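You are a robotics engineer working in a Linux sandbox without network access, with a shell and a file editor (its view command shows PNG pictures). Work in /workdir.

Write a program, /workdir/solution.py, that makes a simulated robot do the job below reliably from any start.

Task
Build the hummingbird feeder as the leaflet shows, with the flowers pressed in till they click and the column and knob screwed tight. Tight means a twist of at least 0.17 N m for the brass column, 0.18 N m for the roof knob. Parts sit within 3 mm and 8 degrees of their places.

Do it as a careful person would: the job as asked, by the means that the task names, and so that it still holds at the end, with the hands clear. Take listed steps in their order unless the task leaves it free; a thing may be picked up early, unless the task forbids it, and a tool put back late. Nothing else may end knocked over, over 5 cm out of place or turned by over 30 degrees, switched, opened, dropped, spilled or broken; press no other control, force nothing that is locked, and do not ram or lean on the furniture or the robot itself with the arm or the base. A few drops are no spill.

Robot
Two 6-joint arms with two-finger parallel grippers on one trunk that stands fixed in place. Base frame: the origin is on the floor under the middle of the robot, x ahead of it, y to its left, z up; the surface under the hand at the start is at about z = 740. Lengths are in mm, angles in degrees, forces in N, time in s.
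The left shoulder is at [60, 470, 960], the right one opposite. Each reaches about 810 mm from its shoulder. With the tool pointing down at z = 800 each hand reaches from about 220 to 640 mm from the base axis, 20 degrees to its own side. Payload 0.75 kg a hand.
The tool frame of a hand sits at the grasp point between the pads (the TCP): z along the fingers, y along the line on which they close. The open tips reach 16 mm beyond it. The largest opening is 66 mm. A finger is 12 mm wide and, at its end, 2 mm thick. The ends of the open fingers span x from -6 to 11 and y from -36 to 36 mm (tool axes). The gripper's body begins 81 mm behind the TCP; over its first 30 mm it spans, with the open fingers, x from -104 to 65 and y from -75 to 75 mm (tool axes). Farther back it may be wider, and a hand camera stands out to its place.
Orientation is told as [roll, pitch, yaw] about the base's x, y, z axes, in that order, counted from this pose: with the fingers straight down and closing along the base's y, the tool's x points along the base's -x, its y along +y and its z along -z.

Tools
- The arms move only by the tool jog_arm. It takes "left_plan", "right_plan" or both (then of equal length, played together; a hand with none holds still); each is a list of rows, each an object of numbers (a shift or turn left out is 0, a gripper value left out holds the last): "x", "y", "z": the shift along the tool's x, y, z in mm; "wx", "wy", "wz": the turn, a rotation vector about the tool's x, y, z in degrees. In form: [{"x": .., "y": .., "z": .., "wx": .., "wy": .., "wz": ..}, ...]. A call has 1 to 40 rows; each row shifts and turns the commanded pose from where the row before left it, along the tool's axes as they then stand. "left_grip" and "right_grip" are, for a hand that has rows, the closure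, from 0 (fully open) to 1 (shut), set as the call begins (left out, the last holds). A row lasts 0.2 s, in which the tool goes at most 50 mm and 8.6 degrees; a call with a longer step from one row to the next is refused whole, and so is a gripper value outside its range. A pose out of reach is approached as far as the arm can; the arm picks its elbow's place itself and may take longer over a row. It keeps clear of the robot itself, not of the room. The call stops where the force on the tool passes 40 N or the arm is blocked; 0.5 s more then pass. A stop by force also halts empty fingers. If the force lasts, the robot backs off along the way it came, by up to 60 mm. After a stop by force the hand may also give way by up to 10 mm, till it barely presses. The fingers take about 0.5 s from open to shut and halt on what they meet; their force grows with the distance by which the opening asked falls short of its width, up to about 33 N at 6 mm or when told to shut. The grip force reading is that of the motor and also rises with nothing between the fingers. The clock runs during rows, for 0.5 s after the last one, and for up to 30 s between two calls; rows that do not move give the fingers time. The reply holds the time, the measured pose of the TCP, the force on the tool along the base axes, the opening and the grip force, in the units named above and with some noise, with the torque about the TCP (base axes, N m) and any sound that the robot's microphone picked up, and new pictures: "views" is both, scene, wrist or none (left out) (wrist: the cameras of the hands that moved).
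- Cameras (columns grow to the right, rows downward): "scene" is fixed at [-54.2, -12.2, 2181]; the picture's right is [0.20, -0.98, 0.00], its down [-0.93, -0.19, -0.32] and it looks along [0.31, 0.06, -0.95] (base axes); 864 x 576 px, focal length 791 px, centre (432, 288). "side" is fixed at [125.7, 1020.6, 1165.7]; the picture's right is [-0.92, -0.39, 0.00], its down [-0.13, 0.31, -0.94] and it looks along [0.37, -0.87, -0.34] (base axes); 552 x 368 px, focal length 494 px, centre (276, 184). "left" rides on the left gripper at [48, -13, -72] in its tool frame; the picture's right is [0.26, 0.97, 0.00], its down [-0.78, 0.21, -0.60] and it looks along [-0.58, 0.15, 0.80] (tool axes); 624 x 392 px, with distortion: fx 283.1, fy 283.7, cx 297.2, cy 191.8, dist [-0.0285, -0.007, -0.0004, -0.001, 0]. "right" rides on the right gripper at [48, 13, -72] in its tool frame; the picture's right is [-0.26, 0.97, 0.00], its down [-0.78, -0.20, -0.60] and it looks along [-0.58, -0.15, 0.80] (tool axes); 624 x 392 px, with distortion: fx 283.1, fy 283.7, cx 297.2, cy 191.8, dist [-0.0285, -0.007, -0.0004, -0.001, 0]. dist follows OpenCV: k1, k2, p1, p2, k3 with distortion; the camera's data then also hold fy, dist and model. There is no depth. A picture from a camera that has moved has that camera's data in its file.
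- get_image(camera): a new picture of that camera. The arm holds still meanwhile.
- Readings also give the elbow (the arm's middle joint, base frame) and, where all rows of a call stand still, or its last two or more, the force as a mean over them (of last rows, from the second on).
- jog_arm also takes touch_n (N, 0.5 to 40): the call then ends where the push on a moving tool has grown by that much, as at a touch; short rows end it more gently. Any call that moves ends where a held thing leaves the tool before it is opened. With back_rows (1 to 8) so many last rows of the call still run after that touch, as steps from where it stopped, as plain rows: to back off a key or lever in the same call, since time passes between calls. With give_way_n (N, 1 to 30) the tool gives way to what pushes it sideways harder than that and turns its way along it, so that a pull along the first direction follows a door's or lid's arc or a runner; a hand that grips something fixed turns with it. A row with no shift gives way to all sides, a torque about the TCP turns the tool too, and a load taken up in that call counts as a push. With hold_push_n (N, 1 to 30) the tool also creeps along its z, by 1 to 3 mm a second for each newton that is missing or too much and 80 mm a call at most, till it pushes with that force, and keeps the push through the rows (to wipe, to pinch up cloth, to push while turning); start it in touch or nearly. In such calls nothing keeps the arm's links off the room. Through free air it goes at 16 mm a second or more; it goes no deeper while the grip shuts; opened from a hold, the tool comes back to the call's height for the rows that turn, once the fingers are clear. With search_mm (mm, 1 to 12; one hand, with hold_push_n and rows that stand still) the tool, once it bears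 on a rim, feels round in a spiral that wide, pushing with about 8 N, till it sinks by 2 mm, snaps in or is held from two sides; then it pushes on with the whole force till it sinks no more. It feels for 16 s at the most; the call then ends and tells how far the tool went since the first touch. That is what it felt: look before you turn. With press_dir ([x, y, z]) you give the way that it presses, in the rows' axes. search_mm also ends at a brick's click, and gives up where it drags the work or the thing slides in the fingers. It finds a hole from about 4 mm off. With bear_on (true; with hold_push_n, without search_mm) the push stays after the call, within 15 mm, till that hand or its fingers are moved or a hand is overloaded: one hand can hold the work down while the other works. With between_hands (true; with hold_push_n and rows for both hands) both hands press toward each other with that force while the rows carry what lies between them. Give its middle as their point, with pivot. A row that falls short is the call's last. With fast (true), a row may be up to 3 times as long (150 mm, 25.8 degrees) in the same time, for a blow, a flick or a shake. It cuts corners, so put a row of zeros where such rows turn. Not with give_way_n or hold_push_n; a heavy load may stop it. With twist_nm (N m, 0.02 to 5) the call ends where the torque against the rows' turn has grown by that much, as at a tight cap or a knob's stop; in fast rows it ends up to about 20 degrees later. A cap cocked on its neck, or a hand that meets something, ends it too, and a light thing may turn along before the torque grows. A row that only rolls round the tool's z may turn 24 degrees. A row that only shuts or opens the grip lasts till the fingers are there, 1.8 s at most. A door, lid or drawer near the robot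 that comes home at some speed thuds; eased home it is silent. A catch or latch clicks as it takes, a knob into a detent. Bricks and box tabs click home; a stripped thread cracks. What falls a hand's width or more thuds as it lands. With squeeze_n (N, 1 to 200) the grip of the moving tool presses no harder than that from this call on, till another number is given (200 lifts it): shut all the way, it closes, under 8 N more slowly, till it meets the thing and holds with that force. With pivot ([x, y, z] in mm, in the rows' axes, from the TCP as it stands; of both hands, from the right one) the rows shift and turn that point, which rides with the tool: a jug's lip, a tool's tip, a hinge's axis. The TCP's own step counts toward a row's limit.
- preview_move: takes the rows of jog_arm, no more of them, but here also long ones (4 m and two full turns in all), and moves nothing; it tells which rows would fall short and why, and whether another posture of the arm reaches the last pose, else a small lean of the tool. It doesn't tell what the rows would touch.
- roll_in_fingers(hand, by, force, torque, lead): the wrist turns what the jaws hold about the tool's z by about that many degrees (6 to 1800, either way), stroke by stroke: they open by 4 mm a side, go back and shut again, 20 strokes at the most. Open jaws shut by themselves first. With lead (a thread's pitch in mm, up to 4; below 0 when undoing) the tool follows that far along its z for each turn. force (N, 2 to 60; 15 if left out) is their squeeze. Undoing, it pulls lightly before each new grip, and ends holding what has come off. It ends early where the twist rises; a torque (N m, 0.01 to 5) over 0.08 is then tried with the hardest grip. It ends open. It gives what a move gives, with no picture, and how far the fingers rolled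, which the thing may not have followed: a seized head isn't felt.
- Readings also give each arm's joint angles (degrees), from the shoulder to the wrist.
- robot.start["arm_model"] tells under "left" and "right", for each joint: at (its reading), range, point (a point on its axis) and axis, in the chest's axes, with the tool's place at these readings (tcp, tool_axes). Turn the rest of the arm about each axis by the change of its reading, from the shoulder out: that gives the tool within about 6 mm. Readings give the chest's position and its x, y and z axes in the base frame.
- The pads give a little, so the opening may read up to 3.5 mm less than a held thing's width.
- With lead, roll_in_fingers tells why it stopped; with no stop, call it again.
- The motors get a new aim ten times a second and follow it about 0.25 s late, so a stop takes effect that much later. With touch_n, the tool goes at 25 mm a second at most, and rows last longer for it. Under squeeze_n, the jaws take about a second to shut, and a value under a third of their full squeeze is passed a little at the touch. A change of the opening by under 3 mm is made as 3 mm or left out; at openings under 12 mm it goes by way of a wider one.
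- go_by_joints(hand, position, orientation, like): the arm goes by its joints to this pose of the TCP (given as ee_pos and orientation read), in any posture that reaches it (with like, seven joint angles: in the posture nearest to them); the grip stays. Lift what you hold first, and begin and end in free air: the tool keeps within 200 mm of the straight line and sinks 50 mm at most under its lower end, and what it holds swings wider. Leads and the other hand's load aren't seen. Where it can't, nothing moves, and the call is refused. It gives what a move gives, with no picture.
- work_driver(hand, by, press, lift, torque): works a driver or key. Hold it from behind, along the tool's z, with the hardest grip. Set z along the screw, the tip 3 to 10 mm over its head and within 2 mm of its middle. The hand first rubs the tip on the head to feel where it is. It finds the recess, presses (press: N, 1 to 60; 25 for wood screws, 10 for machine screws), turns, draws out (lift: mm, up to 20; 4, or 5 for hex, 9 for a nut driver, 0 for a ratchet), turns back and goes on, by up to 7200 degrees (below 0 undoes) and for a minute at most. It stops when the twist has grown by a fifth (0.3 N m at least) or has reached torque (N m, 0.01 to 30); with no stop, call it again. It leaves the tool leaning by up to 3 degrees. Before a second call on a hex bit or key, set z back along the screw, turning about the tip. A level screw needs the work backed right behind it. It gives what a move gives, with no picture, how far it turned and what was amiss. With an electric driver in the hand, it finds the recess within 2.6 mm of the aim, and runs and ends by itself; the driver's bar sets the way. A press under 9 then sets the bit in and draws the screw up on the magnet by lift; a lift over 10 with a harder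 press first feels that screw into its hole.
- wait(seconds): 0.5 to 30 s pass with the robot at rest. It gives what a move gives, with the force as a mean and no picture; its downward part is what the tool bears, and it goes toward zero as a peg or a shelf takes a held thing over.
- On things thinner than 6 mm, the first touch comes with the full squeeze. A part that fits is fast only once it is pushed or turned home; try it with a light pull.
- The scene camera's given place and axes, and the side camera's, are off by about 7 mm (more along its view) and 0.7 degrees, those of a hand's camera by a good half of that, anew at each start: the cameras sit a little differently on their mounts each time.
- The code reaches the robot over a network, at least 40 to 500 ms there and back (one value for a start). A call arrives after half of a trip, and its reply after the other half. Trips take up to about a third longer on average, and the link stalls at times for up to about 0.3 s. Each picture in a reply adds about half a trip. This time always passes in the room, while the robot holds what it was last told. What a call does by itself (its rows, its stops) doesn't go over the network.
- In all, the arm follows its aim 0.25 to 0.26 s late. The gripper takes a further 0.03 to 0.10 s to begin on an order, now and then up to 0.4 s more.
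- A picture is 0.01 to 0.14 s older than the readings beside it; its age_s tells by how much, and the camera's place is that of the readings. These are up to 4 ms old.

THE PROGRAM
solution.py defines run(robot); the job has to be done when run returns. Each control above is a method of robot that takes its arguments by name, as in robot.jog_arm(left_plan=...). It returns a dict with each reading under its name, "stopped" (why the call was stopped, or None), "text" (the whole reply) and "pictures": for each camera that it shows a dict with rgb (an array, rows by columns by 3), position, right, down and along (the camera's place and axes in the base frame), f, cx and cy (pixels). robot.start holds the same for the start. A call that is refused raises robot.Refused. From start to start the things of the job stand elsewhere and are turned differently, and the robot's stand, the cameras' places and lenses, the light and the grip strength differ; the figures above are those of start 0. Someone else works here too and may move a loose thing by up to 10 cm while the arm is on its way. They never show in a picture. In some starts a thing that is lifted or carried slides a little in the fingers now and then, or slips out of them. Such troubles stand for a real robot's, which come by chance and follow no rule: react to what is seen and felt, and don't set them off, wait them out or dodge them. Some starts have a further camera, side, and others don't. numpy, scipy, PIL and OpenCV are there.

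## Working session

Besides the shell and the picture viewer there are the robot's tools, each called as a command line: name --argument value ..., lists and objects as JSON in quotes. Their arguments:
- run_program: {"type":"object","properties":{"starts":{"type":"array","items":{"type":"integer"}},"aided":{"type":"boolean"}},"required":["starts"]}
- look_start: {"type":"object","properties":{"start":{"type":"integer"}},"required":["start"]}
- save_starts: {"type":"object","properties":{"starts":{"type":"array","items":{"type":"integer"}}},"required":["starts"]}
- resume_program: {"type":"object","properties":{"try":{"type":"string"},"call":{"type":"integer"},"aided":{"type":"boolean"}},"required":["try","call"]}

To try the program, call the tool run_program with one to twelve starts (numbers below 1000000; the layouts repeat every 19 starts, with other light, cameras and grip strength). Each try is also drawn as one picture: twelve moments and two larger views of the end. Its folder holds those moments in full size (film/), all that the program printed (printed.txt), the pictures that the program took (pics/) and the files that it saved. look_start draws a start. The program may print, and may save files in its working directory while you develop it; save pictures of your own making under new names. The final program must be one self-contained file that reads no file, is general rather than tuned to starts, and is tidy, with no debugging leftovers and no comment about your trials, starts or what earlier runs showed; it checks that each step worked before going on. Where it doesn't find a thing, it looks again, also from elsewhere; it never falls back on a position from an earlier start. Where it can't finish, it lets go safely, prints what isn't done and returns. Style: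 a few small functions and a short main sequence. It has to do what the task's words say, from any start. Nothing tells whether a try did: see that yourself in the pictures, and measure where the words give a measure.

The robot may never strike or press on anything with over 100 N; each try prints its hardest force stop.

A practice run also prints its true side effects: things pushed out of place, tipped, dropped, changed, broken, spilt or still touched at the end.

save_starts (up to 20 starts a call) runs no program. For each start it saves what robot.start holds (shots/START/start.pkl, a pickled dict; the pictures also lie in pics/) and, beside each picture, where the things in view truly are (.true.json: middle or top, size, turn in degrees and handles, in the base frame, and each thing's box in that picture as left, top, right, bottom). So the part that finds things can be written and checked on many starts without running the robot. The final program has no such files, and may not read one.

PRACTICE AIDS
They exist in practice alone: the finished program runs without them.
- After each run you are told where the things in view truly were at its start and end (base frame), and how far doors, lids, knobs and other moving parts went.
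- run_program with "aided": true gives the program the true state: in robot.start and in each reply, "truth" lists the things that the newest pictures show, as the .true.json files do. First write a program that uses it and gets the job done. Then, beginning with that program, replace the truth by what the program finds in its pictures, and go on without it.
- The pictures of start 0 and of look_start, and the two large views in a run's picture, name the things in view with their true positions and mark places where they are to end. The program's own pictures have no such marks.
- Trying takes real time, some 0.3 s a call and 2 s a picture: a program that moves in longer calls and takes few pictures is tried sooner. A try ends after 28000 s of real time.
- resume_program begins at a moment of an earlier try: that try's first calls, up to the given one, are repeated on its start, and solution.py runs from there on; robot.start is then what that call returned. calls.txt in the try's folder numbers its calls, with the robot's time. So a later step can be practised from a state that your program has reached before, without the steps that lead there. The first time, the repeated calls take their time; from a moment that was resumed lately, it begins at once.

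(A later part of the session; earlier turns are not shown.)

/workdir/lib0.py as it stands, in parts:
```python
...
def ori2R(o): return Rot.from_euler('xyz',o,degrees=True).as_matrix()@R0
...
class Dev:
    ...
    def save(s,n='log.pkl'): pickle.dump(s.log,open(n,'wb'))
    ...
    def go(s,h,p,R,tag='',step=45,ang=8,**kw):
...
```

```bash
cd /workdir; cat > mont.py <<'E'
import sys
from PIL import Image, ImageDraw
def mont(files,out,cols=2,scale=1.0,crop=None,rot=0):
    ims=[]
    for f in files:
        i=Image.open(f).convert('RGB') if isinstance(f,str) else Image.fromarray(f)
        if crop: i=i.crop(crop)
        if rot: i=i.rotate(rot)
        if scale!=1: i=i.resize((int(i.width*scale),int(i.height*scale)),Image.BICUBIC)
        if isinstance(f,str): ImageDraw.Draw(i).text((3,3),f.split('/')[-1],fill=(255,0,255))
        ims.append(i)
    w=max(i.width for i in ims);h=max(i.height for i in ims)
    W=Image.new('RGB',(w*cols,h*((len(ims)+cols-1)//cols)))
    for j,i in enumerate(ims): W.paste(i,((j%cols)*w,(j//cols)*h))
    W.save(out)
if __name__=='__main__':
    import argparse
    a=argparse.ArgumentParser();a.add_argument('f',nargs='+');a.add_argument('-c',type=int,default=2);a.add_argument('-s',type=float,default=1);a.add_argument('-o',default='v/m.png');a.add_argument('--crop',type=int,nargs=4);a.add_argument('-r',type=int,default=0)
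    a=a.parse_args();mont(a.f,a.o,a.c,a.s,a.crop,a.r)
E
P=runs/003_start0/pics; python3 mont.py $P/00[1235]_left.png -s 1.4 -r 180 -o v/a.png;  python3 mont.py $P/00[679]_left.png $P/01[014]_left.png $P/01[789]_right.png $P/021_right.png -c 3 -s 1.5 --crop 130 0 490 260 -o v/b.png
```

```text
(no output)
```

View /workdir/v/a.png

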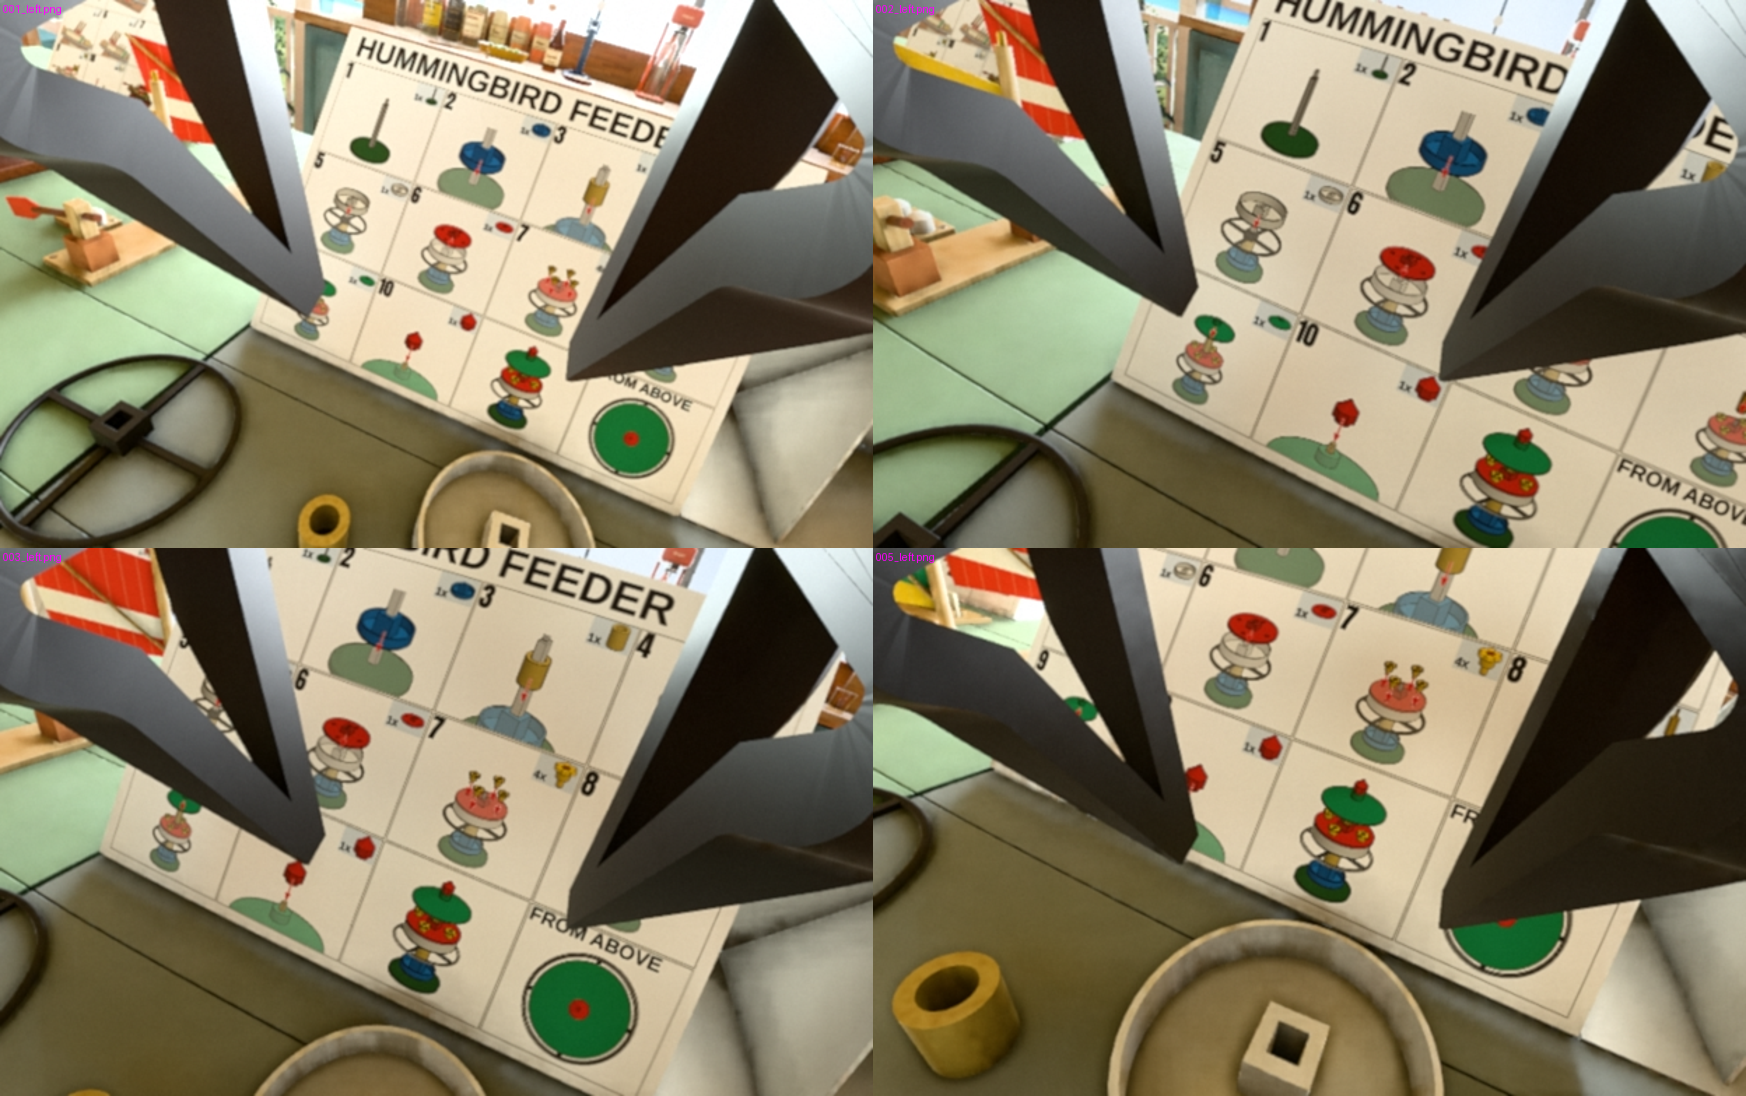

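View /workdir/v/b.png

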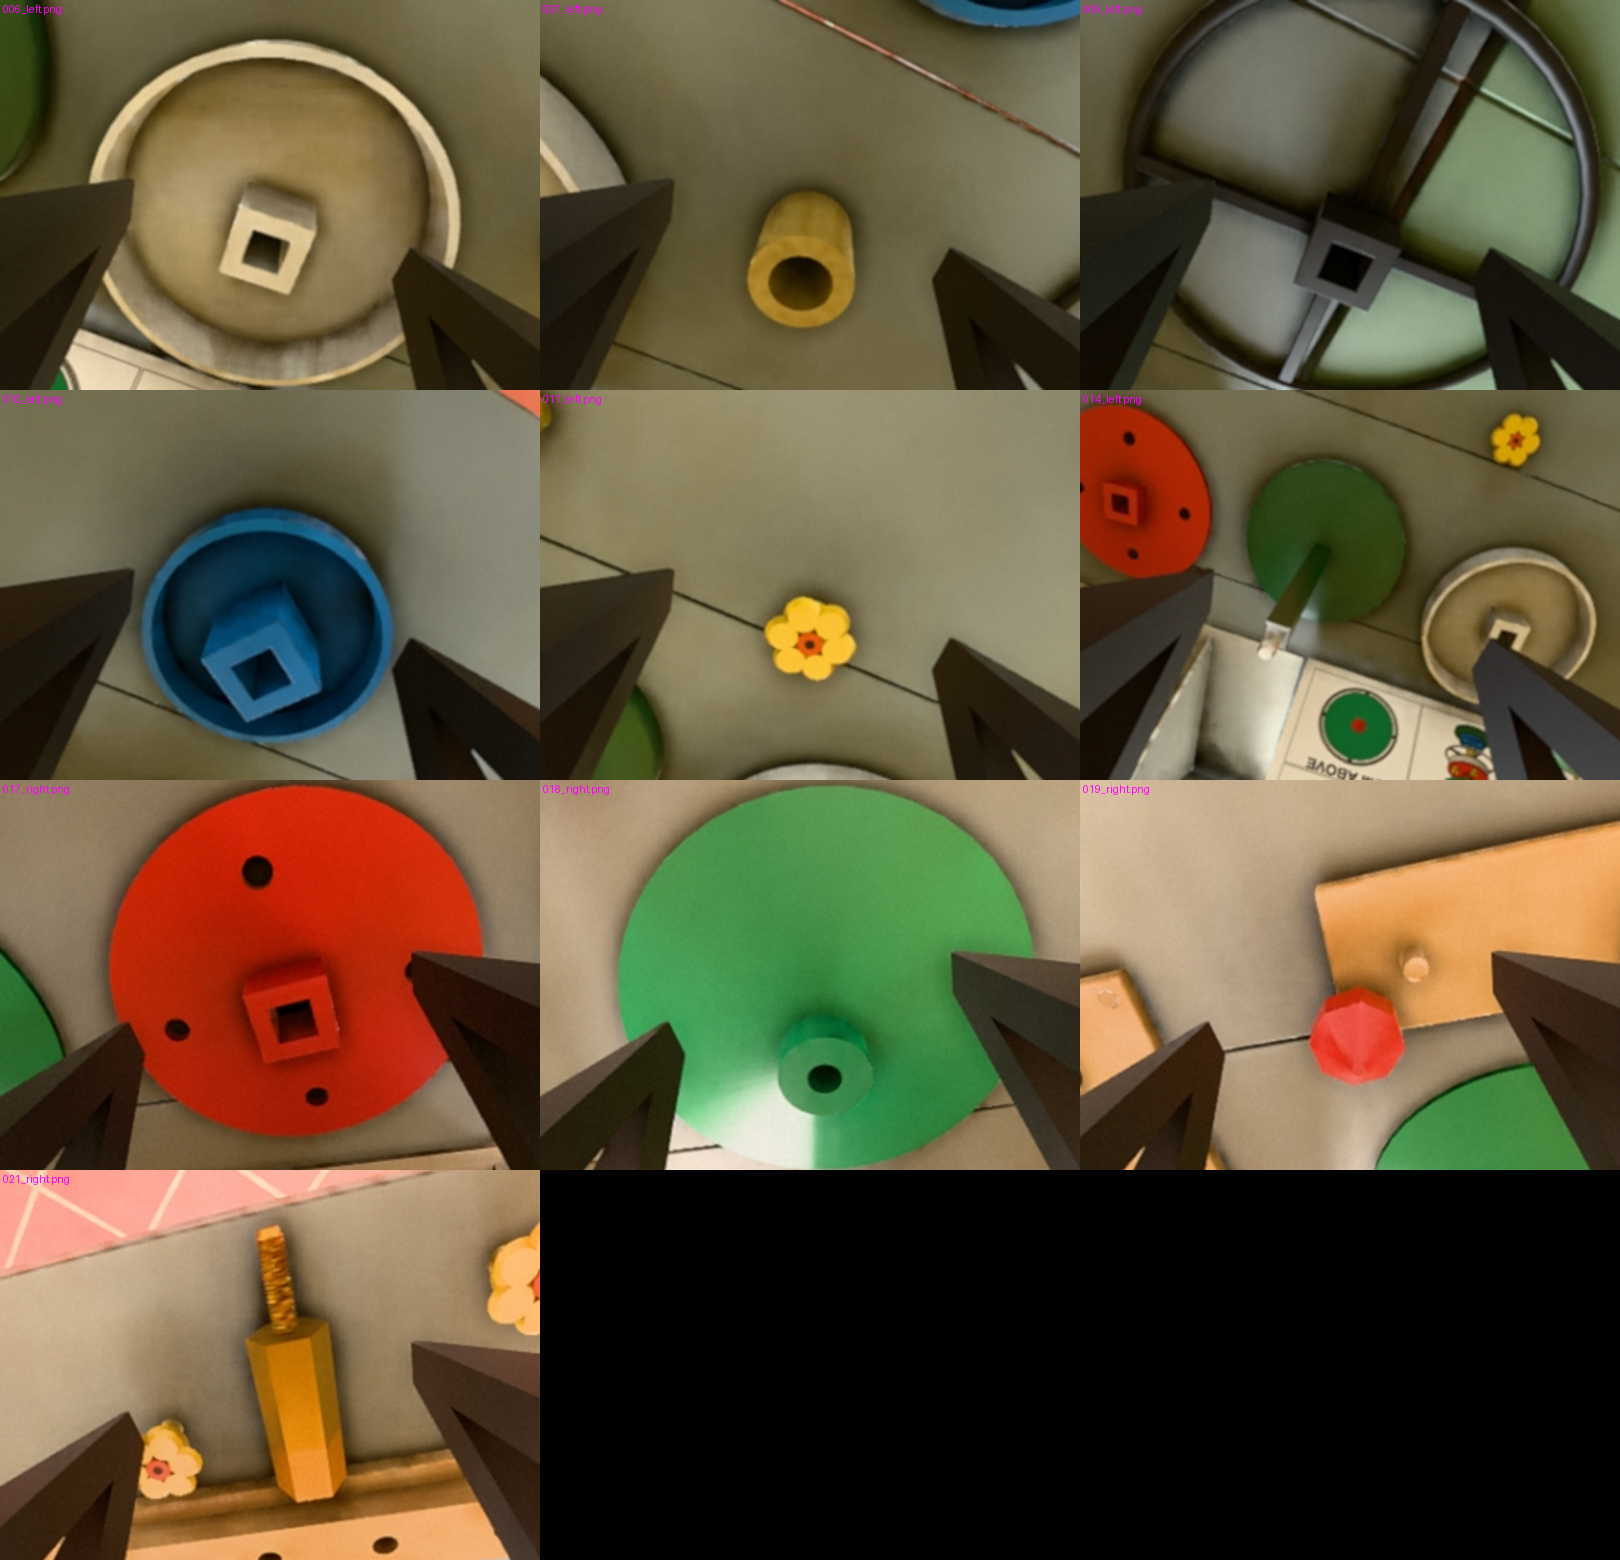

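```bash
cd /workdir; cat > kin0.py <<'E'
import numpy as np,pickle
from lib0 import *
L=pickle.load(open('runs/003_start0/log.pkl','rb'))
am=L[0][1]['arm_model']
for h in am:
    m=am[h];idx=[0,1,3,4,5,6]
    P=np.array(m['point'])[idx];A=np.array(m['axis'])[idx];q0=np.array(m['at'])[idx]
    # go to zero pose
    tcp=np.array(m['tcp']);T=np.array(m['tool_axes']).T
    P=P.copy();A=A.copy()
    for j in range(6):
        R=Rot.from_rotvec(-q0[j]*A[j]/np.linalg.norm(A[j]),degrees=True).as_matrix()
        P[j+1:]=(P[j+1:]-P[j])@R.T+P[j];A[j+1:]=A[j+1:]@R.T;tcp=R@(tcp-P[j])+P[j];T=R@T
    print(h);print(P.round(1));print(A.round(3));print(tcp.round(1));print(T.round(3))
E
python3 kin0.py
```

```text
left
[[ 60.  470.  -48.1]
 [ 60.  470.    0. ]
 [119.5 470.  300. ]
 [119.4 470.  500. ]
 [119.5 470.  600.1]
 [119.4 470.  704.8]]
[[ 0.  0. -1.]
 [-0.  1.  0.]
 [-0.  1.  0.]
 [ 0. -0. -1.]
 [-0.  1. -0.]
 [ 0. -0. -1.]]
[119.4 470.  799.8]
[[ 1.     0.001 -0.001]
 [-0.001  1.     0.   ]
 [ 0.001 -0.     1.   ]]
right
[[  60.  -470.   -48. ]
 [  60.  -470.     0. ]
 [ 119.6 -470.   299.9]
 [ 119.5 -470.   500. ]
 [ 119.6 -470.   599.9]
 [ 119.5 -470.1  704.6]]
[[ 0.  0.  1.]
 [-0.  1.  0.]
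 [-0.  1.  0.]
 [-0. -0.  1.]
 [-0.  1.  0.]
 [ 0. -0.  1.]]
[ 119.5 -470.1  799.6]
[[ 1.    -0.001 -0.001]
 [ 0.001  1.    -0.   ]
 [ 0.001  0.     1.   ]]
```

```bash
cd /workdir; cat >> lib0.py <<'E'
SH={'left':np.array([60.,470,960]),'right':np.array([60.,-470,960])}
SG={'left':np.array([-1,1,1,-1,1,-1.]),'right':np.ones(6)}
def Rz(a):c,s=np.cos(a),np.sin(a);return np.array([[c,-s,0],[s,c,0],[0,0,1]])
def Ry(a):c,s=np.cos(a),np.sin(a);return np.array([[c,0,s],[0,1,0],[-s,0,c]])
def Rx(a):c,s=np.cos(a),np.sin(a);return np.array([[1,0,0],[0,c,-s],[0,s,c]])
EL=np.array([59.55,0,300]);L1=np.linalg.norm(EL);A1=np.arctan2(EL[0],EL[2])
def fk(h,q,full=False):
    Ra=Rz(q[0])@Ry(q[1]);e=SH[h]+Ra@EL;Rb=Ra@Ry(q[2]);w=e+300*Rb[:,2]
    Rc=Rb@Rz(q[3]);Rd=Rc@Ry(q[4]);R=Rd@Rz(q[5]);p=w+199.8*R[:,2]
    if full: return p,R,np.array([SH[h],SH[h],e,w,w,w]),np.array([[0,0,1],Ra[:,1],Ra[:,1],Rb[:,2],Rc[:,1],R[:,2]])
    return p,R
def ik(h,p,R,near=None):
    w=p-199.8*R[:,2]-SH[h];d=np.linalg.norm(w)
    if d>L1+300: return None
    q1=np.arctan2(w[1],w[0]);b=np.arctan2(np.hypot(w[0],w[1]),w[2])
    a=np.arccos((L1**2+d*d-300**2)/(2*L1*d));c=np.arccos((L1**2+300**2-d*d)/(2*L1*300))
    q2=b-a-A1;q3=np.pi-c+A1
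    M=(Rz(q1)@Ry(q2+q3)).T@R
    q5=np.arccos(np.clip(M[2,2],-1,1));q4=np.arctan2(M[1,2],M[0,2]);q6=np.arctan2(M[2,1],-M[2,0])
    q=np.array([q1,q2,q3,q4,q5,q6])
    if near is not None:
        alt=np.array([q1,q2,q3,q4+np.pi,-q5,q6+np.pi])
        q,alt=[near+(x-near+np.pi)%(2*np.pi)-np.pi for x in(q,alt)]
        if np.abs(alt-near).sum()<np.abs(q-near).sum(): q=alt
    return q
def readq(h,rep): return np.radians(np.array(rep[h+'_joint angles'])[[0,1,3,4,5,6]])*SG[h]
E
cat > k1.py <<'E'
from lib0 import *
np.set_printoptions(precision=2,suppress=True,linewidth=200)
L=pickle.load(open('runs/003_start0/log.pkl','rb'))
prev={}
for i,(tag,rep,cmd) in enumerate(L):
    for h in (['left','right'] if i==0 else ['left'] if i<13 else ['right']):
        q=readq(h,rep);p,R=fk(h,q)
        qq=ik(h,np.array(rep[h+'_ee_pos']),ori2R(rep[h+'_orientation']),q)
        qc=ik(h,*cmd[h],q)
        if qc is None: continue
        print(tag,h,p-rep[h+'_ee_pos'],np.degrees(qq-q),'q-qc',np.degrees(qq-qc),'dir',np.degrees(qc-prev.get(h,qc)))
        prev[h]=qc
E
python3 k1.py
```

```text
start left [-0.33  0.03 -0.58] [ 0.03 -0.07 -0.   -0.01 -0.08  0.04] q-qc [0. 0. 0. 0. 0. 0.] dir [0. 0. 0. 0. 0. 0.]
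start right [-0.22  0.04 -0.08] [ 0.01 -0.07  0.08 -0.07 -0.14  0.11] q-qc [0. 0. 0. 0. 0. 0.] dir [0. 0. 0. 0. 0. 0.]
leaflet left [-0.17 -0.17  0.02] [ 0.04 -0.01  0.03 -0.02 -0.08 -0.02] q-qc [-0.29  1.53 -0.41 -0.7   0.11  0.07] dir [ 20.79  -9.37  19.04  15.28 -31.1   14.47]
leaflet left [-0.13 -0.23  0.48] [ 0.03  0.05  0.03  0.02 -0.07 -0.02] q-qc [ 0.05 -0.54  0.11 -1.05  0.55  0.74] dir [ 12.55  12.33  -3.92  -4.31 -10.93  12.64]
leaflet left [-0.25 -0.2  -0.28] [ 0.03 -0.03  0.02  0.   -0.06 -0.02] q-qc [ 0.25 -0.36 -0.16 -0.89  0.09  0.76] dir [-14.39  10.75 -17.64   5.33   9.96 -15.22]
leaflet left [ 0.14  0.1  -0.33] [-0.02 -0.09  0.11  0.07 -0.12 -0.15] q-qc [-0.31 -0.86 -0.12 -0.57  0.32  0.1 ] dir [ -1.3    1.94  10.96   4.05 -11.88  -6.87]
basin left [ 0.11  0.37 -0.45] [-0.04 -0.13  0.15 -0.01 -0.17  0.  ] q-qc [-0.22 -0.95  0.93 -0.41 -0.33 -0.07] dir [  3.89  15.55 -22.62 -20.34  26.3   16.43]
spacer left [-0.25  0.19 -0.38] [ 0.   -0.06  0.02 -0.04 -0.07  0.03] q-qc [-0.2   1.8  -0.27 -0.74  0.05  0.32] dir [  9.43 -15.48  29.47   0.   -13.99   9.43]
perch left [-0.53  0.12 -0.35] [-0.03 -0.01 -0.06  0.04 -0.02 -0.1 ] q-qc [-0.4   2.01 -0.03 -1.16 -0.18  0.43] dir [21.26 -5.36  9.88  0.   -4.52 21.26]
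moat left [-0.01  0.08 -0.51] [-0.03 -0.11  0.04  0.05 -0.01 -0.13] q-qc [-0.32  1.59 -0.02 -0.95 -0.54  0.28] dir [-27.49  -9.87  17.5    0.    -7.63 -27.49]
flower left [-0.37  0.02 -0.6 ] [ 0.04 -0.06 -0.02 -0.04 -0.   -0.03] q-qc [ 0.09 -0.19 -0.1  -0.44 -0.19  0.33] dir [-16.04  20.62 -35.28   0.    14.66 -16.04]
up left [0.2  0.03 0.28] [-0.02  0.    0.05  0.   -0.01  0.  ] q-qc [-0.06  1.74  0.55 -0.3  -0.65  0.16] dir [  0.   -11.77 -19.79   0.    31.55   0.  ]
up left [ 0.27 -0.09  0.4 ] [ 0.01 -0.03  0.11 -0.02 -0.07 -0.01] q-qc [ 2.87 -9.54  9.16 -0.52  1.8   2.96] dir [ 16.69 -21.65  31.66   0.   -10.01  16.69]
cover right [ 0.19 -0.12  0.47] [ 0.04  0.01  0.08 -0.06 -0.07  0.13] q-qc [ 0.2   1.94 -3.89  0.14  2.47  0.1 ] dir [-14.67  48.53 -48.21   0.07  -0.9  -14.68]
roof right [-0.17 -0.3  -0.02] [ 0.04 -0.02  0.02 -0.05 -0.11  0.02] q-qc [ 0.37  2.   -0.65  0.45  0.55 -0.15] dir [-13.56 -24.78  48.4    0.   -23.62 -13.56]
knob right [0.32 0.21 0.21] [ 0.03 -0.01  0.07 -0.11 -0.02  0.13] q-qc [ 0.45  1.43 -0.38  0.59  0.29 -0.26] dir [ -1.79 -18.01  33.28   0.   -15.26  -1.79]
column right [ 0.22 -0.28 -0.38] [ 0.07 -0.07  0.03 -0.05 -0.03  0.1 ] q-qc [-0.3  -0.58  0.28  0.25 -0.07 -0.57] dir [27.09  5.44 -7.3   0.    1.86 27.09]
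```

```bash
cd /workdir; cat > solution.py <<'E'
import sys,os,time
sys.path.insert(0,'/workdir')
from lib0 import *
import itertools
BODY=np.array(list(itertools.product([-110,-20,70],[-75,0,75],[-170,-81]))+[[0,36,16],[0,-36,16],[0,0,16]],float)
def free(h,p,R,foot,xl):
    q=ik(h,p,R)
    if q is None or q[2]<np.radians(25) or q[4]<np.radians(15) or abs(q[3])>np.radians(80) or abs(q[5])>np.radians(150): return False
    B=p+BODY@R.T
    if B[:,2].min()<800 or B[:,0].max()>xl or B[:,0].min()<215: return False
    if ((np.linalg.norm(B[:,:2]-foot,axis=1)<90)&(B[:,2]<935)).any(): return False
    return True
def pathfree(h,a,b,foot,xl):
    rv=Rot.from_matrix(a[1].T@b[1]).as_rotvec()
    return all(free(h,a[0]+(b[0]-a[0])*t,a[1]@Rot.from_rotvec(rv*t).as_matrix(),foot,xl) for t in np.linspace(0,1,14))
def run(robot):
    d=Dev(robot)
    T={t['name']:t for t in robot.start['truth']}
    foot=np.array(T['feeder foot']['centre'][:2]);xl=620
    rng=np.random.default_rng(1)
    d.go('right',[350,-400,1000],[0,0,0])
    for h,s in(('left',1),('right',-1)):
        d.go(h,[380,250*s,1000],[0,0,0],views='both')
        n=0
        while n<40:
            p=np.array([rng.uniform(280,540),s*rng.uniform(-20,430),rng.uniform(820,1000)])
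            R=ori2R([rng.uniform(-30,30),rng.uniform(-30,20),rng.uniform(-80,80)-30*s])
            c=p+R@[48,-13*s,-72];a=R@[-.58,.15*s,.8]
            if a[2]>-.5: continue
            g=c+a*(750-c[2])/a[2]
            if not(430<g[0]<640 and -330<g[1]<400): continue
            if not pathfree(h,d.cmd[h],(p,R),foot,xl): continue
            d.go(h,p,R,'cal',views='wrist',still=2);n+=1
        p=d.cmd[h][0].copy();p[2]=1000
        d.go(h,(p+[380,250*s,1000])/2,d.cmd[h][1])
        d.go(h,[350,400*s,1000],[0,0,0])
    d.save()
E
```

```text
(no output)
```

run_program --starts '[0,3,15]' --aided true

```text
start 0: the program ran to its end; ended at 260 s after 87 calls; force stops 0; side effects: none; picture: runs/004_start0/film.png
truly, at the start (base frame, mm): feeder foot middle [535.0, 43.0, 824.0], turned -90.0 degrees; ant moat middle [390.0, 308.0, 757.0], turned -125.0 degrees; bamboo spacer middle [503.0, 305.0, 757.0], turned 70.0 degrees; perch ring middle [500.0, 472.0, 750.0], turned 92.0 degrees; nectar basin middle [546.0, 194.0, 754.0], turned -86.0 degrees; feeder cover middle [549.0, -109.0, 750.0], turned -86.0 degrees; feeder roof middle [538.0, -267.0, 757.0], turned -90.0 degrees; feeder flower middle [363.0, -202.0, 753.0], turned 90.0 degrees; feeder flower middle [428.0, 136.0, 753.0], turned 38.0 degrees; feeder flower middle [327.0, -88.0, 753.0], turned -63.0 degrees; feeder flower middle [404.0, 34.0, 753.0], turned -102.0 degrees; brass column middle [346.0, -154.0, 751.0], turned -180.0 degrees; roof knob middle [436.0, -325.0, 763.0], turned 165.0 degrees; shaft cap middle [435.0, -441.0, 758.0], turned -90.0 degrees; crab trap leaflet middle [731.0, -157.0, 873.0], turned 90.0 degrees
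truly, at the end (base frame, mm): feeder foot middle [535.0, 43.0, 824.0], turned -90.0 degrees; ant moat middle [390.0, 308.0, 757.0], turned -125.0 degrees; bamboo spacer middle [503.0, 305.0, 757.0], turned 70.0 degrees; perch ring middle [500.0, 472.0, 750.0], turned 92.0 degrees; nectar basin middle [546.0, 194.0, 754.0], turned -86.0 degrees; feeder cover middle [549.0, -109.0, 750.0], turned -86.0 degrees; feeder roof middle [538.0, -267.0, 757.0], turned -90.0 degrees; feeder flower middle [363.0, -202.0, 753.0], turned 90.0 degrees; feeder flower middle [428.0, 136.0, 753.0], turned 38.0 degrees; feeder flower middle [327.0, -88.0, 753.0], turned -63.0 degrees; feeder flower middle [404.0, 34.0, 753.0], turned -102.0 degrees; brass column middle [346.0, -154.0, 751.0], turned -180.0 degrees; roof knob middle [436.0, -325.0, 763.0], turned 165.0 degrees; shaft cap middle [435.0, -441.0, 758.0], turned -90.0 degrees; steel thumb nut middle [435.0, -511.0, 757.0], turned -90.0 degrees; little crank middle [500.0, -529.0, 781.0], turned -90.0 degrees
 t 206.1
cal right cmd [490.3 -66.7 896.7] [-6.3 -1.4 51.5] err [ 1.  -1.7  5. ] [ 0.4 -0.1 -0.1] F [-9.4, -9.1, -2.1] w 65.9 None t 209.0
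cal right cmd [448.6 -47.3 857.7] [  0.1 -21.7  96.6] err [ -3.5   0.4 -16.7] [-1.1  1.4  0. ] F [6.0, 6.0, -2.0] w 65.9 None t 211.8
cal right cmd [ 356.6 -194.4  865.2] [ 26.  -13.9  39.8] err [-1.6  1.2 -7.3] [-0.4  1.   0.6] F [5.1, 3.0, -2.6] w 65.9 None t 214.7
cal right cmd [327.4  -1.9 932.9] [-11.4  -2.5  -9.1] err [2.6 0.1 3.5] [ 0.2 -0.   0.1] F [-6.2, -10.7, -1.0] w 65.9 None t 218.0
cal right cmd [ 381.4 -207.4  945.9] [ -6.4 -21.9  82.9] err [ 1.1  2.1 -4.8] [-0.3  0.8  0.1] F [5.3, 3.6, -1.0] w 65.9 None t 221.8
cal right cmd [408.2 -83.2 901.6] [-19.7 -12.7  52.9] err [-0.3 -4.   3.2] [ 0.2 -0.1 -0. ] F [-2.4, -7.1, -1.1] w 65.9 None t 224.2
cal right cmd [ 351.9 -273.8  963.5] [ 7.8 -6.5 12.5] err [ 1.8  4.8 -3.1] [ 0.   0.5 -0. ] F [4.7, 4.1, 0.2] w 65.9 None t 226.8
cal right cmd [ 466.6 -167.6  911.6] [ 14.4  -0.6 -14.6] err [-2.  -1.9  5.6] [ 0.3 -0.1  0.1] F [-4.7, -4.3, -1.6] w 65.9 None t 229.1
cal right cmd [ 441.2 -113.4  972. ] [26.8 -2.7 22.5] err [ 0.8 -3.1  5.7] [ 0.  -0.2 -0.6] F [-6.4, -4.6, -1.7] w 65.9 None t 231.5
cal right cmd [ 380.5 -148.8  975.5] [ 12.7  15.6 -44.7] err [ 1.1  0.8 -7.3] [-0.5  1.1  0.1] F [6.3, 3.6, 0.8] w 65.9 None t 234.8
cal right cmd [426.3 -97.9 910. ] [-12.1   1.5  44. ] err [ 0.5 -2.2  5.7] [ 0.4  0.2 -0.6] F [-3.7, -4.4, 0.0] w 65.9 None t 238.6
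cal right cmd [418.3 -62.1 873.5] [11.2 -5.5  1.6] err [ -2.5  -1.  -13.9] [-1.5  1.2  0.2] F [5.4, 5.7, -1.4] w 65.9 None t 241.2
cal right cmd [433.5 -95.  978.8] [-16.6  -2.7 104.6] err [ -0.5   1.5 -10.9] [-1.3  1.2 -0.3] F [6.2, 6.9, 0.9] w 65.9 None t 245.2
cal right cmd [ 371.7 -222.2  985.7] [ 0.5 -8.9 55.3] err [ 1.6  2.5 -5.7] [-0.5  0.6  0.2] F [5.3, 3.6, 0.6] w 65.9 None t 248.3
cal right cmd [ 348.9 -284.   998.5] [-9.1 -2.1 39. ] err [ 2.8  2.8 -1.6] [-0.1  0.5 -0.2] F [4.8, 3.4, 0.0] w 65.9 None t 250.5
cal right cmd [ 427.3 -341.   914.5] [25.6  8.5 39.2] err [-3.3  2.9  1.9] [ 0.4 -0.  -0.3] F [-6.4, -0.7, -0.3] w 65.9 None t 252.9
cal right cmd [ 346.  -135.3  869. ] [ 11.7 -11.3  42.4] err [1.  0.2 1.7] [ 0.1  0.1 -0. ] F [3.9, 2.0, 1.0] w 65.9 None t 255.6
 right cmd [ 363.  -192.6 1000. ] [ 11.7 -11.3  42.4] err [-1.9  2.9 -9.5] [-0.6  1.5 -0.1] F [-0.9, 0.0, -3.0] w 65.9 None t 257.6
 right cmd [ 350. -400. 1000.] [0. 0. 0.] err [3.2 4.5 1.1] [0.5 0.5 0.1] F [5.1, 1.8, 0.6] w 65.9 None t 259.9

start 3: the program ran to its end; ended at 218 s after 87 calls; force stops 0; side effects: none; picture: runs/004_start3/film.png
truly, at the start (base frame, mm): feeder foot middle [425.0, 57.0, 824.0], turned -87.0 degrees; ant moat middle [381.0, 239.0, 757.0], turned -67.0 degrees; bamboo spacer middle [353.0, -84.0, 757.0], turned 77.0 degrees; perch ring middle [528.0, 377.0, 750.0], turned -90.0 degrees; nectar basin middle [522.0, 209.0, 754.0], turned -83.0 degrees; feeder cover middle [552.0, -99.0, 750.0], turned -88.0 degrees; feeder roof middle [546.0, -260.0, 757.0], turned -87.0 degrees; feeder flower middle [513.0, -367.0, 753.0], turned 158.0 degrees; feeder flower middle [334.0, -147.0, 753.0], turned -100.0 degrees; feeder flower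 middle [532.0, 35.0, 753.0], turned 90.0 degrees; feeder flower middle [382.0, -152.0, 749.0], turned -48.0 degrees; brass column middle [332.0, -276.0, 751.0], turned -179.0 degrees; roof knob middle [419.0, -258.0, 763.0], turned -79.0 degrees; shaft cap middle [435.0, -441.0, 758.0], turned -90.0 degrees
truly, at the end (base frame, mm): feeder foot middle [425.0, 57.0, 824.0], turned -87.0 degrees; ant moat middle [381.0, 239.0, 757.0], turned -67.0 degrees; bamboo spacer middle [353.0, -84.0, 757.0], turned 77.0 degrees; perch ring middle [528.0, 377.0, 750.0], turned -90.0 degrees; nectar basin middle [522.0, 209.0, 754.0], turned -83.0 degrees; feeder cover middle [552.0, -99.0, 750.0], turned -88.0 degrees; feeder roof middle [546.0, -260.0, 757.0], turned -87.0 degrees; feeder flower middle [513.0, -367.0, 753.0], turned 158.0 degrees; feeder flower middle [334.0, -147.0, 753.0], turned -100.0 degrees; feeder flower middle [532.0, 35.0, 753.0], turned 90.0 degrees; feeder flower middle [382.0, -152.0, 749.0], turned -48.0 degrees; brass column middle [332.0, -276.0, 751.0], turned -179.0 degrees; roof knob middle [419.0, -258.0, 763.0], turned -79.0 degrees; shaft cap middle [435.0, -441.0, 758.0], turned -90.0 degrees; steel thumb nut middle [435.0, -511.0, 757.0], turned -90.0 degrees; little crank middle [500.0, -529.0, 781.0], turned -90.0 degrees
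65.9 None t 170.5
cal right cmd [ 367.3 -293.1  894.3] [-29.4  -2.2  31.9] err [-2.7 -0.1 -3.5] [-0.4  0.7 -0.2] F [3.5, 5.4, -1.3] w 65.9 None t 172.5
cal right cmd [500.9 -99.3 874. ] [ 23.4  -6.5 -42.3] err [-0.5 -4.8  4.8] [-0.4  0.1  0.1] F [-5.2, -4.1, 0.1] w 65.9 None t 175.8
cal right cmd [ 494.4 -201.   851.4] [-14.8  -3.5  27. ] err [2.4 2.4 6. ] [ 0.9 -0.4 -0.1] F [0.5, 0.7, 2.5] w 65.9 None t 178.8
cal right cmd [ 492.9 -383.4  828.7] [-12.4 -17.8  95.4] err [-0.   4.2 -0.4] [ 0.8 -0.   0.2] F [2.5, 0.3, 1.1] w 65.9 None t 181.7
cal right cmd [501.2 -29.2 888.7] [ -3.5 -13.9  91.8] err [-0.4 -0.3  3.2] [ 0.2  0.2 -0.1] F [-9.0, -8.1, -1.2] w 65.9 None t 184.3
cal right cmd [ 369.4 -129.6  874.7] [ 4.2 -5.1 11. ] err [-0.8 -3.  -9.8] [-1.   1.2 -0.3] F [4.7, 4.1, -0.8] w 65.9 None t 187.6
cal right cmd [ 398.4 -316.5  906.4] [21.2 -9.8 -1. ] err [ 0.6  1.3 -3.4] [0.4 1.2 0.2] F [5.2, 0.8, -0.8] w 65.9 None t 189.6
cal right cmd [ 328.5 -276.4  976.6] [14.4  9.4 -8.3] err [ 3.1 -3.6 -7.2] [-0.4  1.3 -0. ] F [0.6, 0.6, -2.9] w 65.9 None t 191.3
cal right cmd [427.1 -59.7 957.4] [25.8 -5.1 32.9] err [ 2.3 -4.   4. ] [-0.2 -0.  -0.5] F [-6.7, -6.0, -2.5] w 65.9 None t 193.5
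cal right cmd [ 356.7 -191.8  927.1] [-2.5 -1.3 12.1] err [-0.4  0.9 -7.4] [-0.5  1.1  0.1] F [5.3, 4.4, -0.3] w 65.9 None t 195.6
cal right cmd [ 389.7 -119.8  937.7] [26.3 19.3 11.2] err [-2.1 -1.1  4. ] [-0.  -0.2  0.1] F [-5.9, -4.3, -1.0] w 65.9 None t 197.6
cal right cmd [ 291.6 -265.5  991.6] [27.2  4.3  9.9] err [ 2.8 -0.6 -2.2] [ 0.3  0.8 -0.1] F [4.3, 1.8, -0.2] w 65.9 None t 199.7
cal right cmd [ 512.3 -215.4  928.2] [10.6 -3.5 90.7] err [-0.4 -1.7  2.7] [ 0.6  0.1 -0.4] F [-9.4, -4.2, -1.8] w 65.9 None t 202.9
cal right cmd [359.3 -91.2 928.9] [-19.4   6.8  74.2] err [ 0.4 -1.4 -3. ] [-0.5  0.4 -0.1] F [-0.2, -1.3, -0.2] w 65.9 None t 205.0
cal right cmd [ 390.6 -169.8  864.8] [ 13.1  -2.3 -23.1] err [-2.2  0.4 -9.7] [-0.5  0.9  0.5] F [4.8, 5.2, -1.4] w 65.9 None t 208.6
cal right cmd [ 441.  -259.2  898.4] [-2.5 19.6 18. ] err [0.1 2.7 1.8] [ 0.6 -0.  -0.2] F [-6.9, -4.7, -0.6] w 65.9 None t 211.1
cal right cmd [ 404.9 -106.6  948.3] [-7.1 -8.7 80.6] err [  2.2  -1.8 -13.4] [-1.2  1.  -0.3] F [5.1, 5.5, 0.2] w 65.9 None t 213.9
 right cmd [ 392.5 -178.3 1000. ] [-7.1 -8.7 80.6] err [ 2.6  1.2 -8.9] [-0.6  0.6  0.1] F [4.8, 4.7, 0.8] w 65.9 None t 215.1
 right cmd [ 350. -400. 1000.] [0. 0. 0.] err [ 1.6  0.5 -3.3] [0.4 0.4 0.5] F [4.6, 1.7, 0.2] w 65.9 None t 218.1

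start 15: the program ran to its end; ended at 267 s after 87 calls; force stops 0; side effects: none; picture: runs/004_start15/film.png
truly, at the start (base frame, mm): feeder foot middle [520.0, -48.0, 824.0], turned -89.0 degrees; ant moat middle [342.0, 122.0, 757.0], turned 55.0 degrees; bamboo spacer middle [382.0, 16.0, 757.0], turned 23.0 degrees; perch ring middle [471.0, 301.0, 750.0], turned -180.0 degrees; nectar basin middle [506.0, 128.0, 754.0], turned -156.0 degrees; feeder cover middle [538.0, -206.0, 750.0], turned -96.0 degrees; feeder roof middle [516.0, -386.0, 757.0], turned 123.0 degrees; feeder flower middle [423.0, -46.0, 753.0], turned 134.0 degrees; feeder flower middle [349.0, -57.0, 753.0], turned 116.0 degrees; feeder flower middle [352.0, -197.0, 753.0], turned -132.0 degrees; feeder flower middle [426.0, -120.0, 753.0], turned 108.0 degrees; brass column middle [370.0, -273.0, 751.0], turned 178.0 degrees; roof knob middle [340.0, -350.0, 755.0], turned -107.0 degrees; shaft cap middle [435.0, -541.0, 758.0], turned -90.0 degrees; hummingbird feeder leaflet middle [729.0, 167.0, 873.0], turned -90.0 degrees; steel thumb nut middle [435.0, -611.0, 757.0], turned -90.0 degrees
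truly, at the end (base frame, mm): feeder foot middle [520.0, -48.0, 824.0], turned -89.0 degrees; ant moat middle [342.0, 122.0, 757.0], turned 55.0 degrees; bamboo spacer middle [382.0, 16.0, 757.0], turned 23.0 degrees; perch ring middle [471.0, 301.0, 750.0], turned -180.0 degrees; nectar basin middle [506.0, 128.0, 754.0], turned -156.0 degrees; feeder cover middle [538.0, -206.0, 750.0], turned -96.0 degrees; feeder roof middle [516.0, -386.0, 757.0], turned 123.0 degrees; feeder flower middle [423.0, -46.0, 753.0], turned 134.0 degrees; feeder flower middle [349.0, -57.0, 753.0], turned 116.0 degrees; feeder flower middle [352.0, -197.0, 753.0], turned -132.0 degrees; feeder flower middle [426.0, -120.0, 753.0], turned 108.0 degrees; brass column middle [370.0, -273.0, 751.0], turned 178.0 degrees; roof knob middle [340.0, -350.0, 755.0], turned -107.0 degrees; shaft cap middle [435.0, -541.0, 758.0], turned -90.0 degrees; steel thumb nut middle [435.0, -611.0, 757.0], turned -90.0 degrees; little crank middle [500.0, -629.0, 781.0], turned -90.0 degrees
ght cmd [408.2 -83.2 901.6] [-19.7 -12.7  52.9] err [ 1.2 -1.7  4.5] [-0.  -0.5  0.1] F [-4.2, -6.4, 0.0] w 65.9 None t 217.7
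cal right cmd [ 351.9 -273.8  963.5] [ 7.8 -6.5 12.5] err [ 1.1  1.6 -5.4] [-0.5  0.1  0.3] F [5.2, 3.3, -0.6] w 65.9 None t 220.5
cal right cmd [ 466.6 -167.6  911.6] [ 14.4  -0.6 -14.6] err [-1.6 -5.4  3. ] [ 0.  -0.3  0.2] F [-5.2, -3.5, 1.1] w 65.9 None t 222.9
cal right cmd [ 380.5 -148.8  975.5] [ 12.7  15.6 -44.7] err [  4.7   1.8 -10.8] [-1.2  0.6  0.3] F [5.8, 3.9, -0.6] w 65.9 None t 225.5
cal right cmd [426.3 -97.9 910. ] [-12.1   1.5  44. ] err [ 0.2 -1.6  4.5] [-0.3  0.1 -0.4] F [-5.7, -6.2, -0.1] w 65.9 None t 229.5
cal right cmd [418.3 -62.1 873.5] [11.2 -5.5  1.6] err [ -1.1  -3.2 -15.9] [-2.   0.8  0.5] F [5.7, 6.6, -1.0] w 65.9 None t 232.3
cal right cmd [ 371.7 -222.2  985.7] [ 0.5 -8.9 55.3] err [ 0.7  0.6 -5.8] [-0.6  0.5 -0.2] F [5.3, 4.1, -0.6] w 65.9 None t 235.4
cal right cmd [ 348.9 -284.   998.5] [-9.1 -2.1 39. ] err [ 2.2  0.  -4.8] [-0.3  0.3  0.1] F [4.1, 2.7, -0.5] w 65.9 None t 237.6
cal right cmd [ 427.3 -341.   914.5] [25.6  8.5 39.2] err [-2.3 -0.5  2.3] [-0.  -0.5 -0.1] F [-5.4, 0.0, -0.6] w 65.9 None t 240.2
cal right cmd [ 346.  -135.3  869. ] [ 11.7 -11.3  42.4] err [ 3.6 -2.   1.8] [-0.2 -0.1  0. ] F [1.5, 2.0, 0.9] w 65.9 None t 243.0
cal right cmd [ 340.5 -178.3  905.5] [-17.1 -16.9   1.9] err [ 1.1 -1.5  3.6] [ 0.1 -0.5  0.1] F [-2.4, -5.1, 0.1] w 65.9 None t 246.0
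cal right cmd [ 367.3 -293.1  894.3] [-29.4  -2.2  31.9] err [-1.7  1.1 -5.2] [-1.   0.6 -0.3] F [4.1, 4.5, -1.6] w 65.9 None t 248.7
cal right cmd [ 492.9 -383.4  828.7] [-12.4 -17.8  95.4] err [-0.6  1.6  4.7] [ 0.2 -0.3 -0.2] F [-5.3, 0.6, 0.5] w 65.9 None t 252.1
cal right cmd [ 369.4 -129.6  874.7] [ 4.2 -5.1 11. ] err [ 3.3 -1.7  5. ] [ 0.2 -0.6 -0.1] F [-3.4, -4.9, -0.2] w 65.9 None t 255.9
cal right cmd [ 398.4 -316.5  906.4] [21.2 -9.8 -1. ] err [ 2.1  5.4 -6.6] [-0.   0.7 -0.1] F [4.1, 1.8, -2.1] w 65.9 None t 258.6
cal right cmd [ 328.5 -276.4  976.6] [14.4  9.4 -8.3] err [  1.7   0.3 -10.1] [-0.5  0.7  0.2] F [1.6, 0.3, -4.0] w 65.9 None t 260.8
cal right cmd [ 356.7 -191.8  927.1] [-2.5 -1.3 12.1] err [ 1.6 -1.7  0.3] [-0.1 -0.1 -0.3] F [-3.4, -4.0, -0.2] w 65.9 None t 263.2
 right cmd [ 368.4 -220.9 1000. ] [-2.5 -1.3 12.1] err [  1.    2.2 -14.4] [-1.2  1.   0.1] F [0.2, 0.5, -3.1] w 65.9 None t 265.0
 right cmd [ 350. -400. 1000.] [0. 0. 0.] err [ 1.8  1.4 -1. ] [0.1 0.7 0.2] F [5.8, 1.6, 2.0] w 65.9 None t 267.2
```

```bash
cd /workdir
cat > ba1.py <<'E'
from lib0 import *
import cv2,sys,itertools
from scipy.optimize import least_squares
from scipy.sparse import lil_matrix
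np.set_printoptions(precision=2,suppress=True,linewidth=200)
run=sys.argv[1]
L=pickle.load(open(f'runs/{run}/log.pkl','rb'))
V=[]
for tag,rep,cmd in L:
    if tag=='cal':
        for h,c in rep['pictures'].items():
            q=ik(h,np.array(rep[h+'_ee_pos']),ori2R(rep[h+'_orientation']),readq(h,rep))
            V.append(dict(h=h,c=c,q=q,qc=ik(h,*cmd[h],q),rep=rep))
masks={}
for h in('left','right'):
    S=np.array([v['c']['rgb'].astype(float) for v in V if v['h']==h])
    sat=(S.max(3)-S.min(3))
    m=(np.percentile(sat,90,axis=0)<38).astype(np.uint8)
    masks[h]=1-cv2.dilate(cv2.morphologyEx(m,cv2.MORPH_CLOSE,np.ones((15,15))),np.ones((9,9)))
    cv2.imwrite(f'v/mask_{h}.png',np.hstack([np.median(S,0)[...,::-1],255*np.dstack([masks[h]]*3)]))
sift=cv2.SIFT_create(contrastThreshold=0.02)
for v in V:
    c=v['c'];g=cv2.cvtColor(c['rgb'],cv2.COLOR_RGB2GRAY)
    k,d=sift.detectAndCompute(g,masks[v['h']])
    K=np.array([[c['f'],0,c['cx']],[0,c['fy'],c['cy']],[0,0,1]])
    v['px']=np.array([x.pt for x in k])-0.25
    v['n']=cv2.undistortPoints(v['px'][:,None],K,np.array(c['dist']))[:,0];v['d']=np.sqrt(d/d.sum(1,keepdims=True))
    v['R']=np.array([c['right'],c['down'],c['along']]).T;v['p']=np.array(c['position'])
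print([len(v['n']) for v in V])
bf=cv2.BFMatcher();M=[]
for i,j in itertools.combinations(range(len(V)),2):
    a,b=V[i],V[j]
    m=[(x.queryIdx,x.trainIdx) for x,y in bf.knnMatch(a['d'],b['d'],k=2) if x.distance<.75*y.distance]
    if len(m)<12: continue
    m=np.array(m)
    E,ok=cv2.findEssentialMat(a['n'][m[:,0]],b['n'][m[:,1]],np.eye(3),cv2.RANSAC,.999,1.0/283)
    if ok is None or ok.sum()<12: continue
    M.append((i,j,m[ok[:,0]>0]))
print(len(M),sum(len(m[2]) for m in M))
for v in V: v.pop('d')
pickle.dump((V,M),open(f'v/m_{run}.pkl','wb'))
E
time python3 ba1.py 004_start0; python3 mont.py v/mask_left.png v/mask_right.png -c 1 -o v/a.png
```

```text
[915, 932, 988, 877, 897, 900, 585, 924, 759, 581, 914, 857, 804, 701, 694, 626, 718, 697, 762, 819, 1397, 734, 1445, 806, 670, 928, 709, 738, 693, 735, 568, 1124, 702, 672, 712, 356, 954, 876, 889, 897, 425, 486, 648, 845, 1371, 664, 693, 623, 598, 1011, 1014, 752, 844, 558, 1243, 597, 909, 917, 1034, 911, 760, 758, 764, 667, 992, 1053, 925, 1245, 821, 619, 483, 910, 899, 622, 635, 924, 1170, 936, 722, 1142]
1743 57790[ WARN:0@3.170] global loadsave.cpp:1063 imwrite_ Unsupported depth image for selected encoder is fallbacked to CV_8U.

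real	4m40.879s
user	5m12.120s
sys	0m2.888s
```

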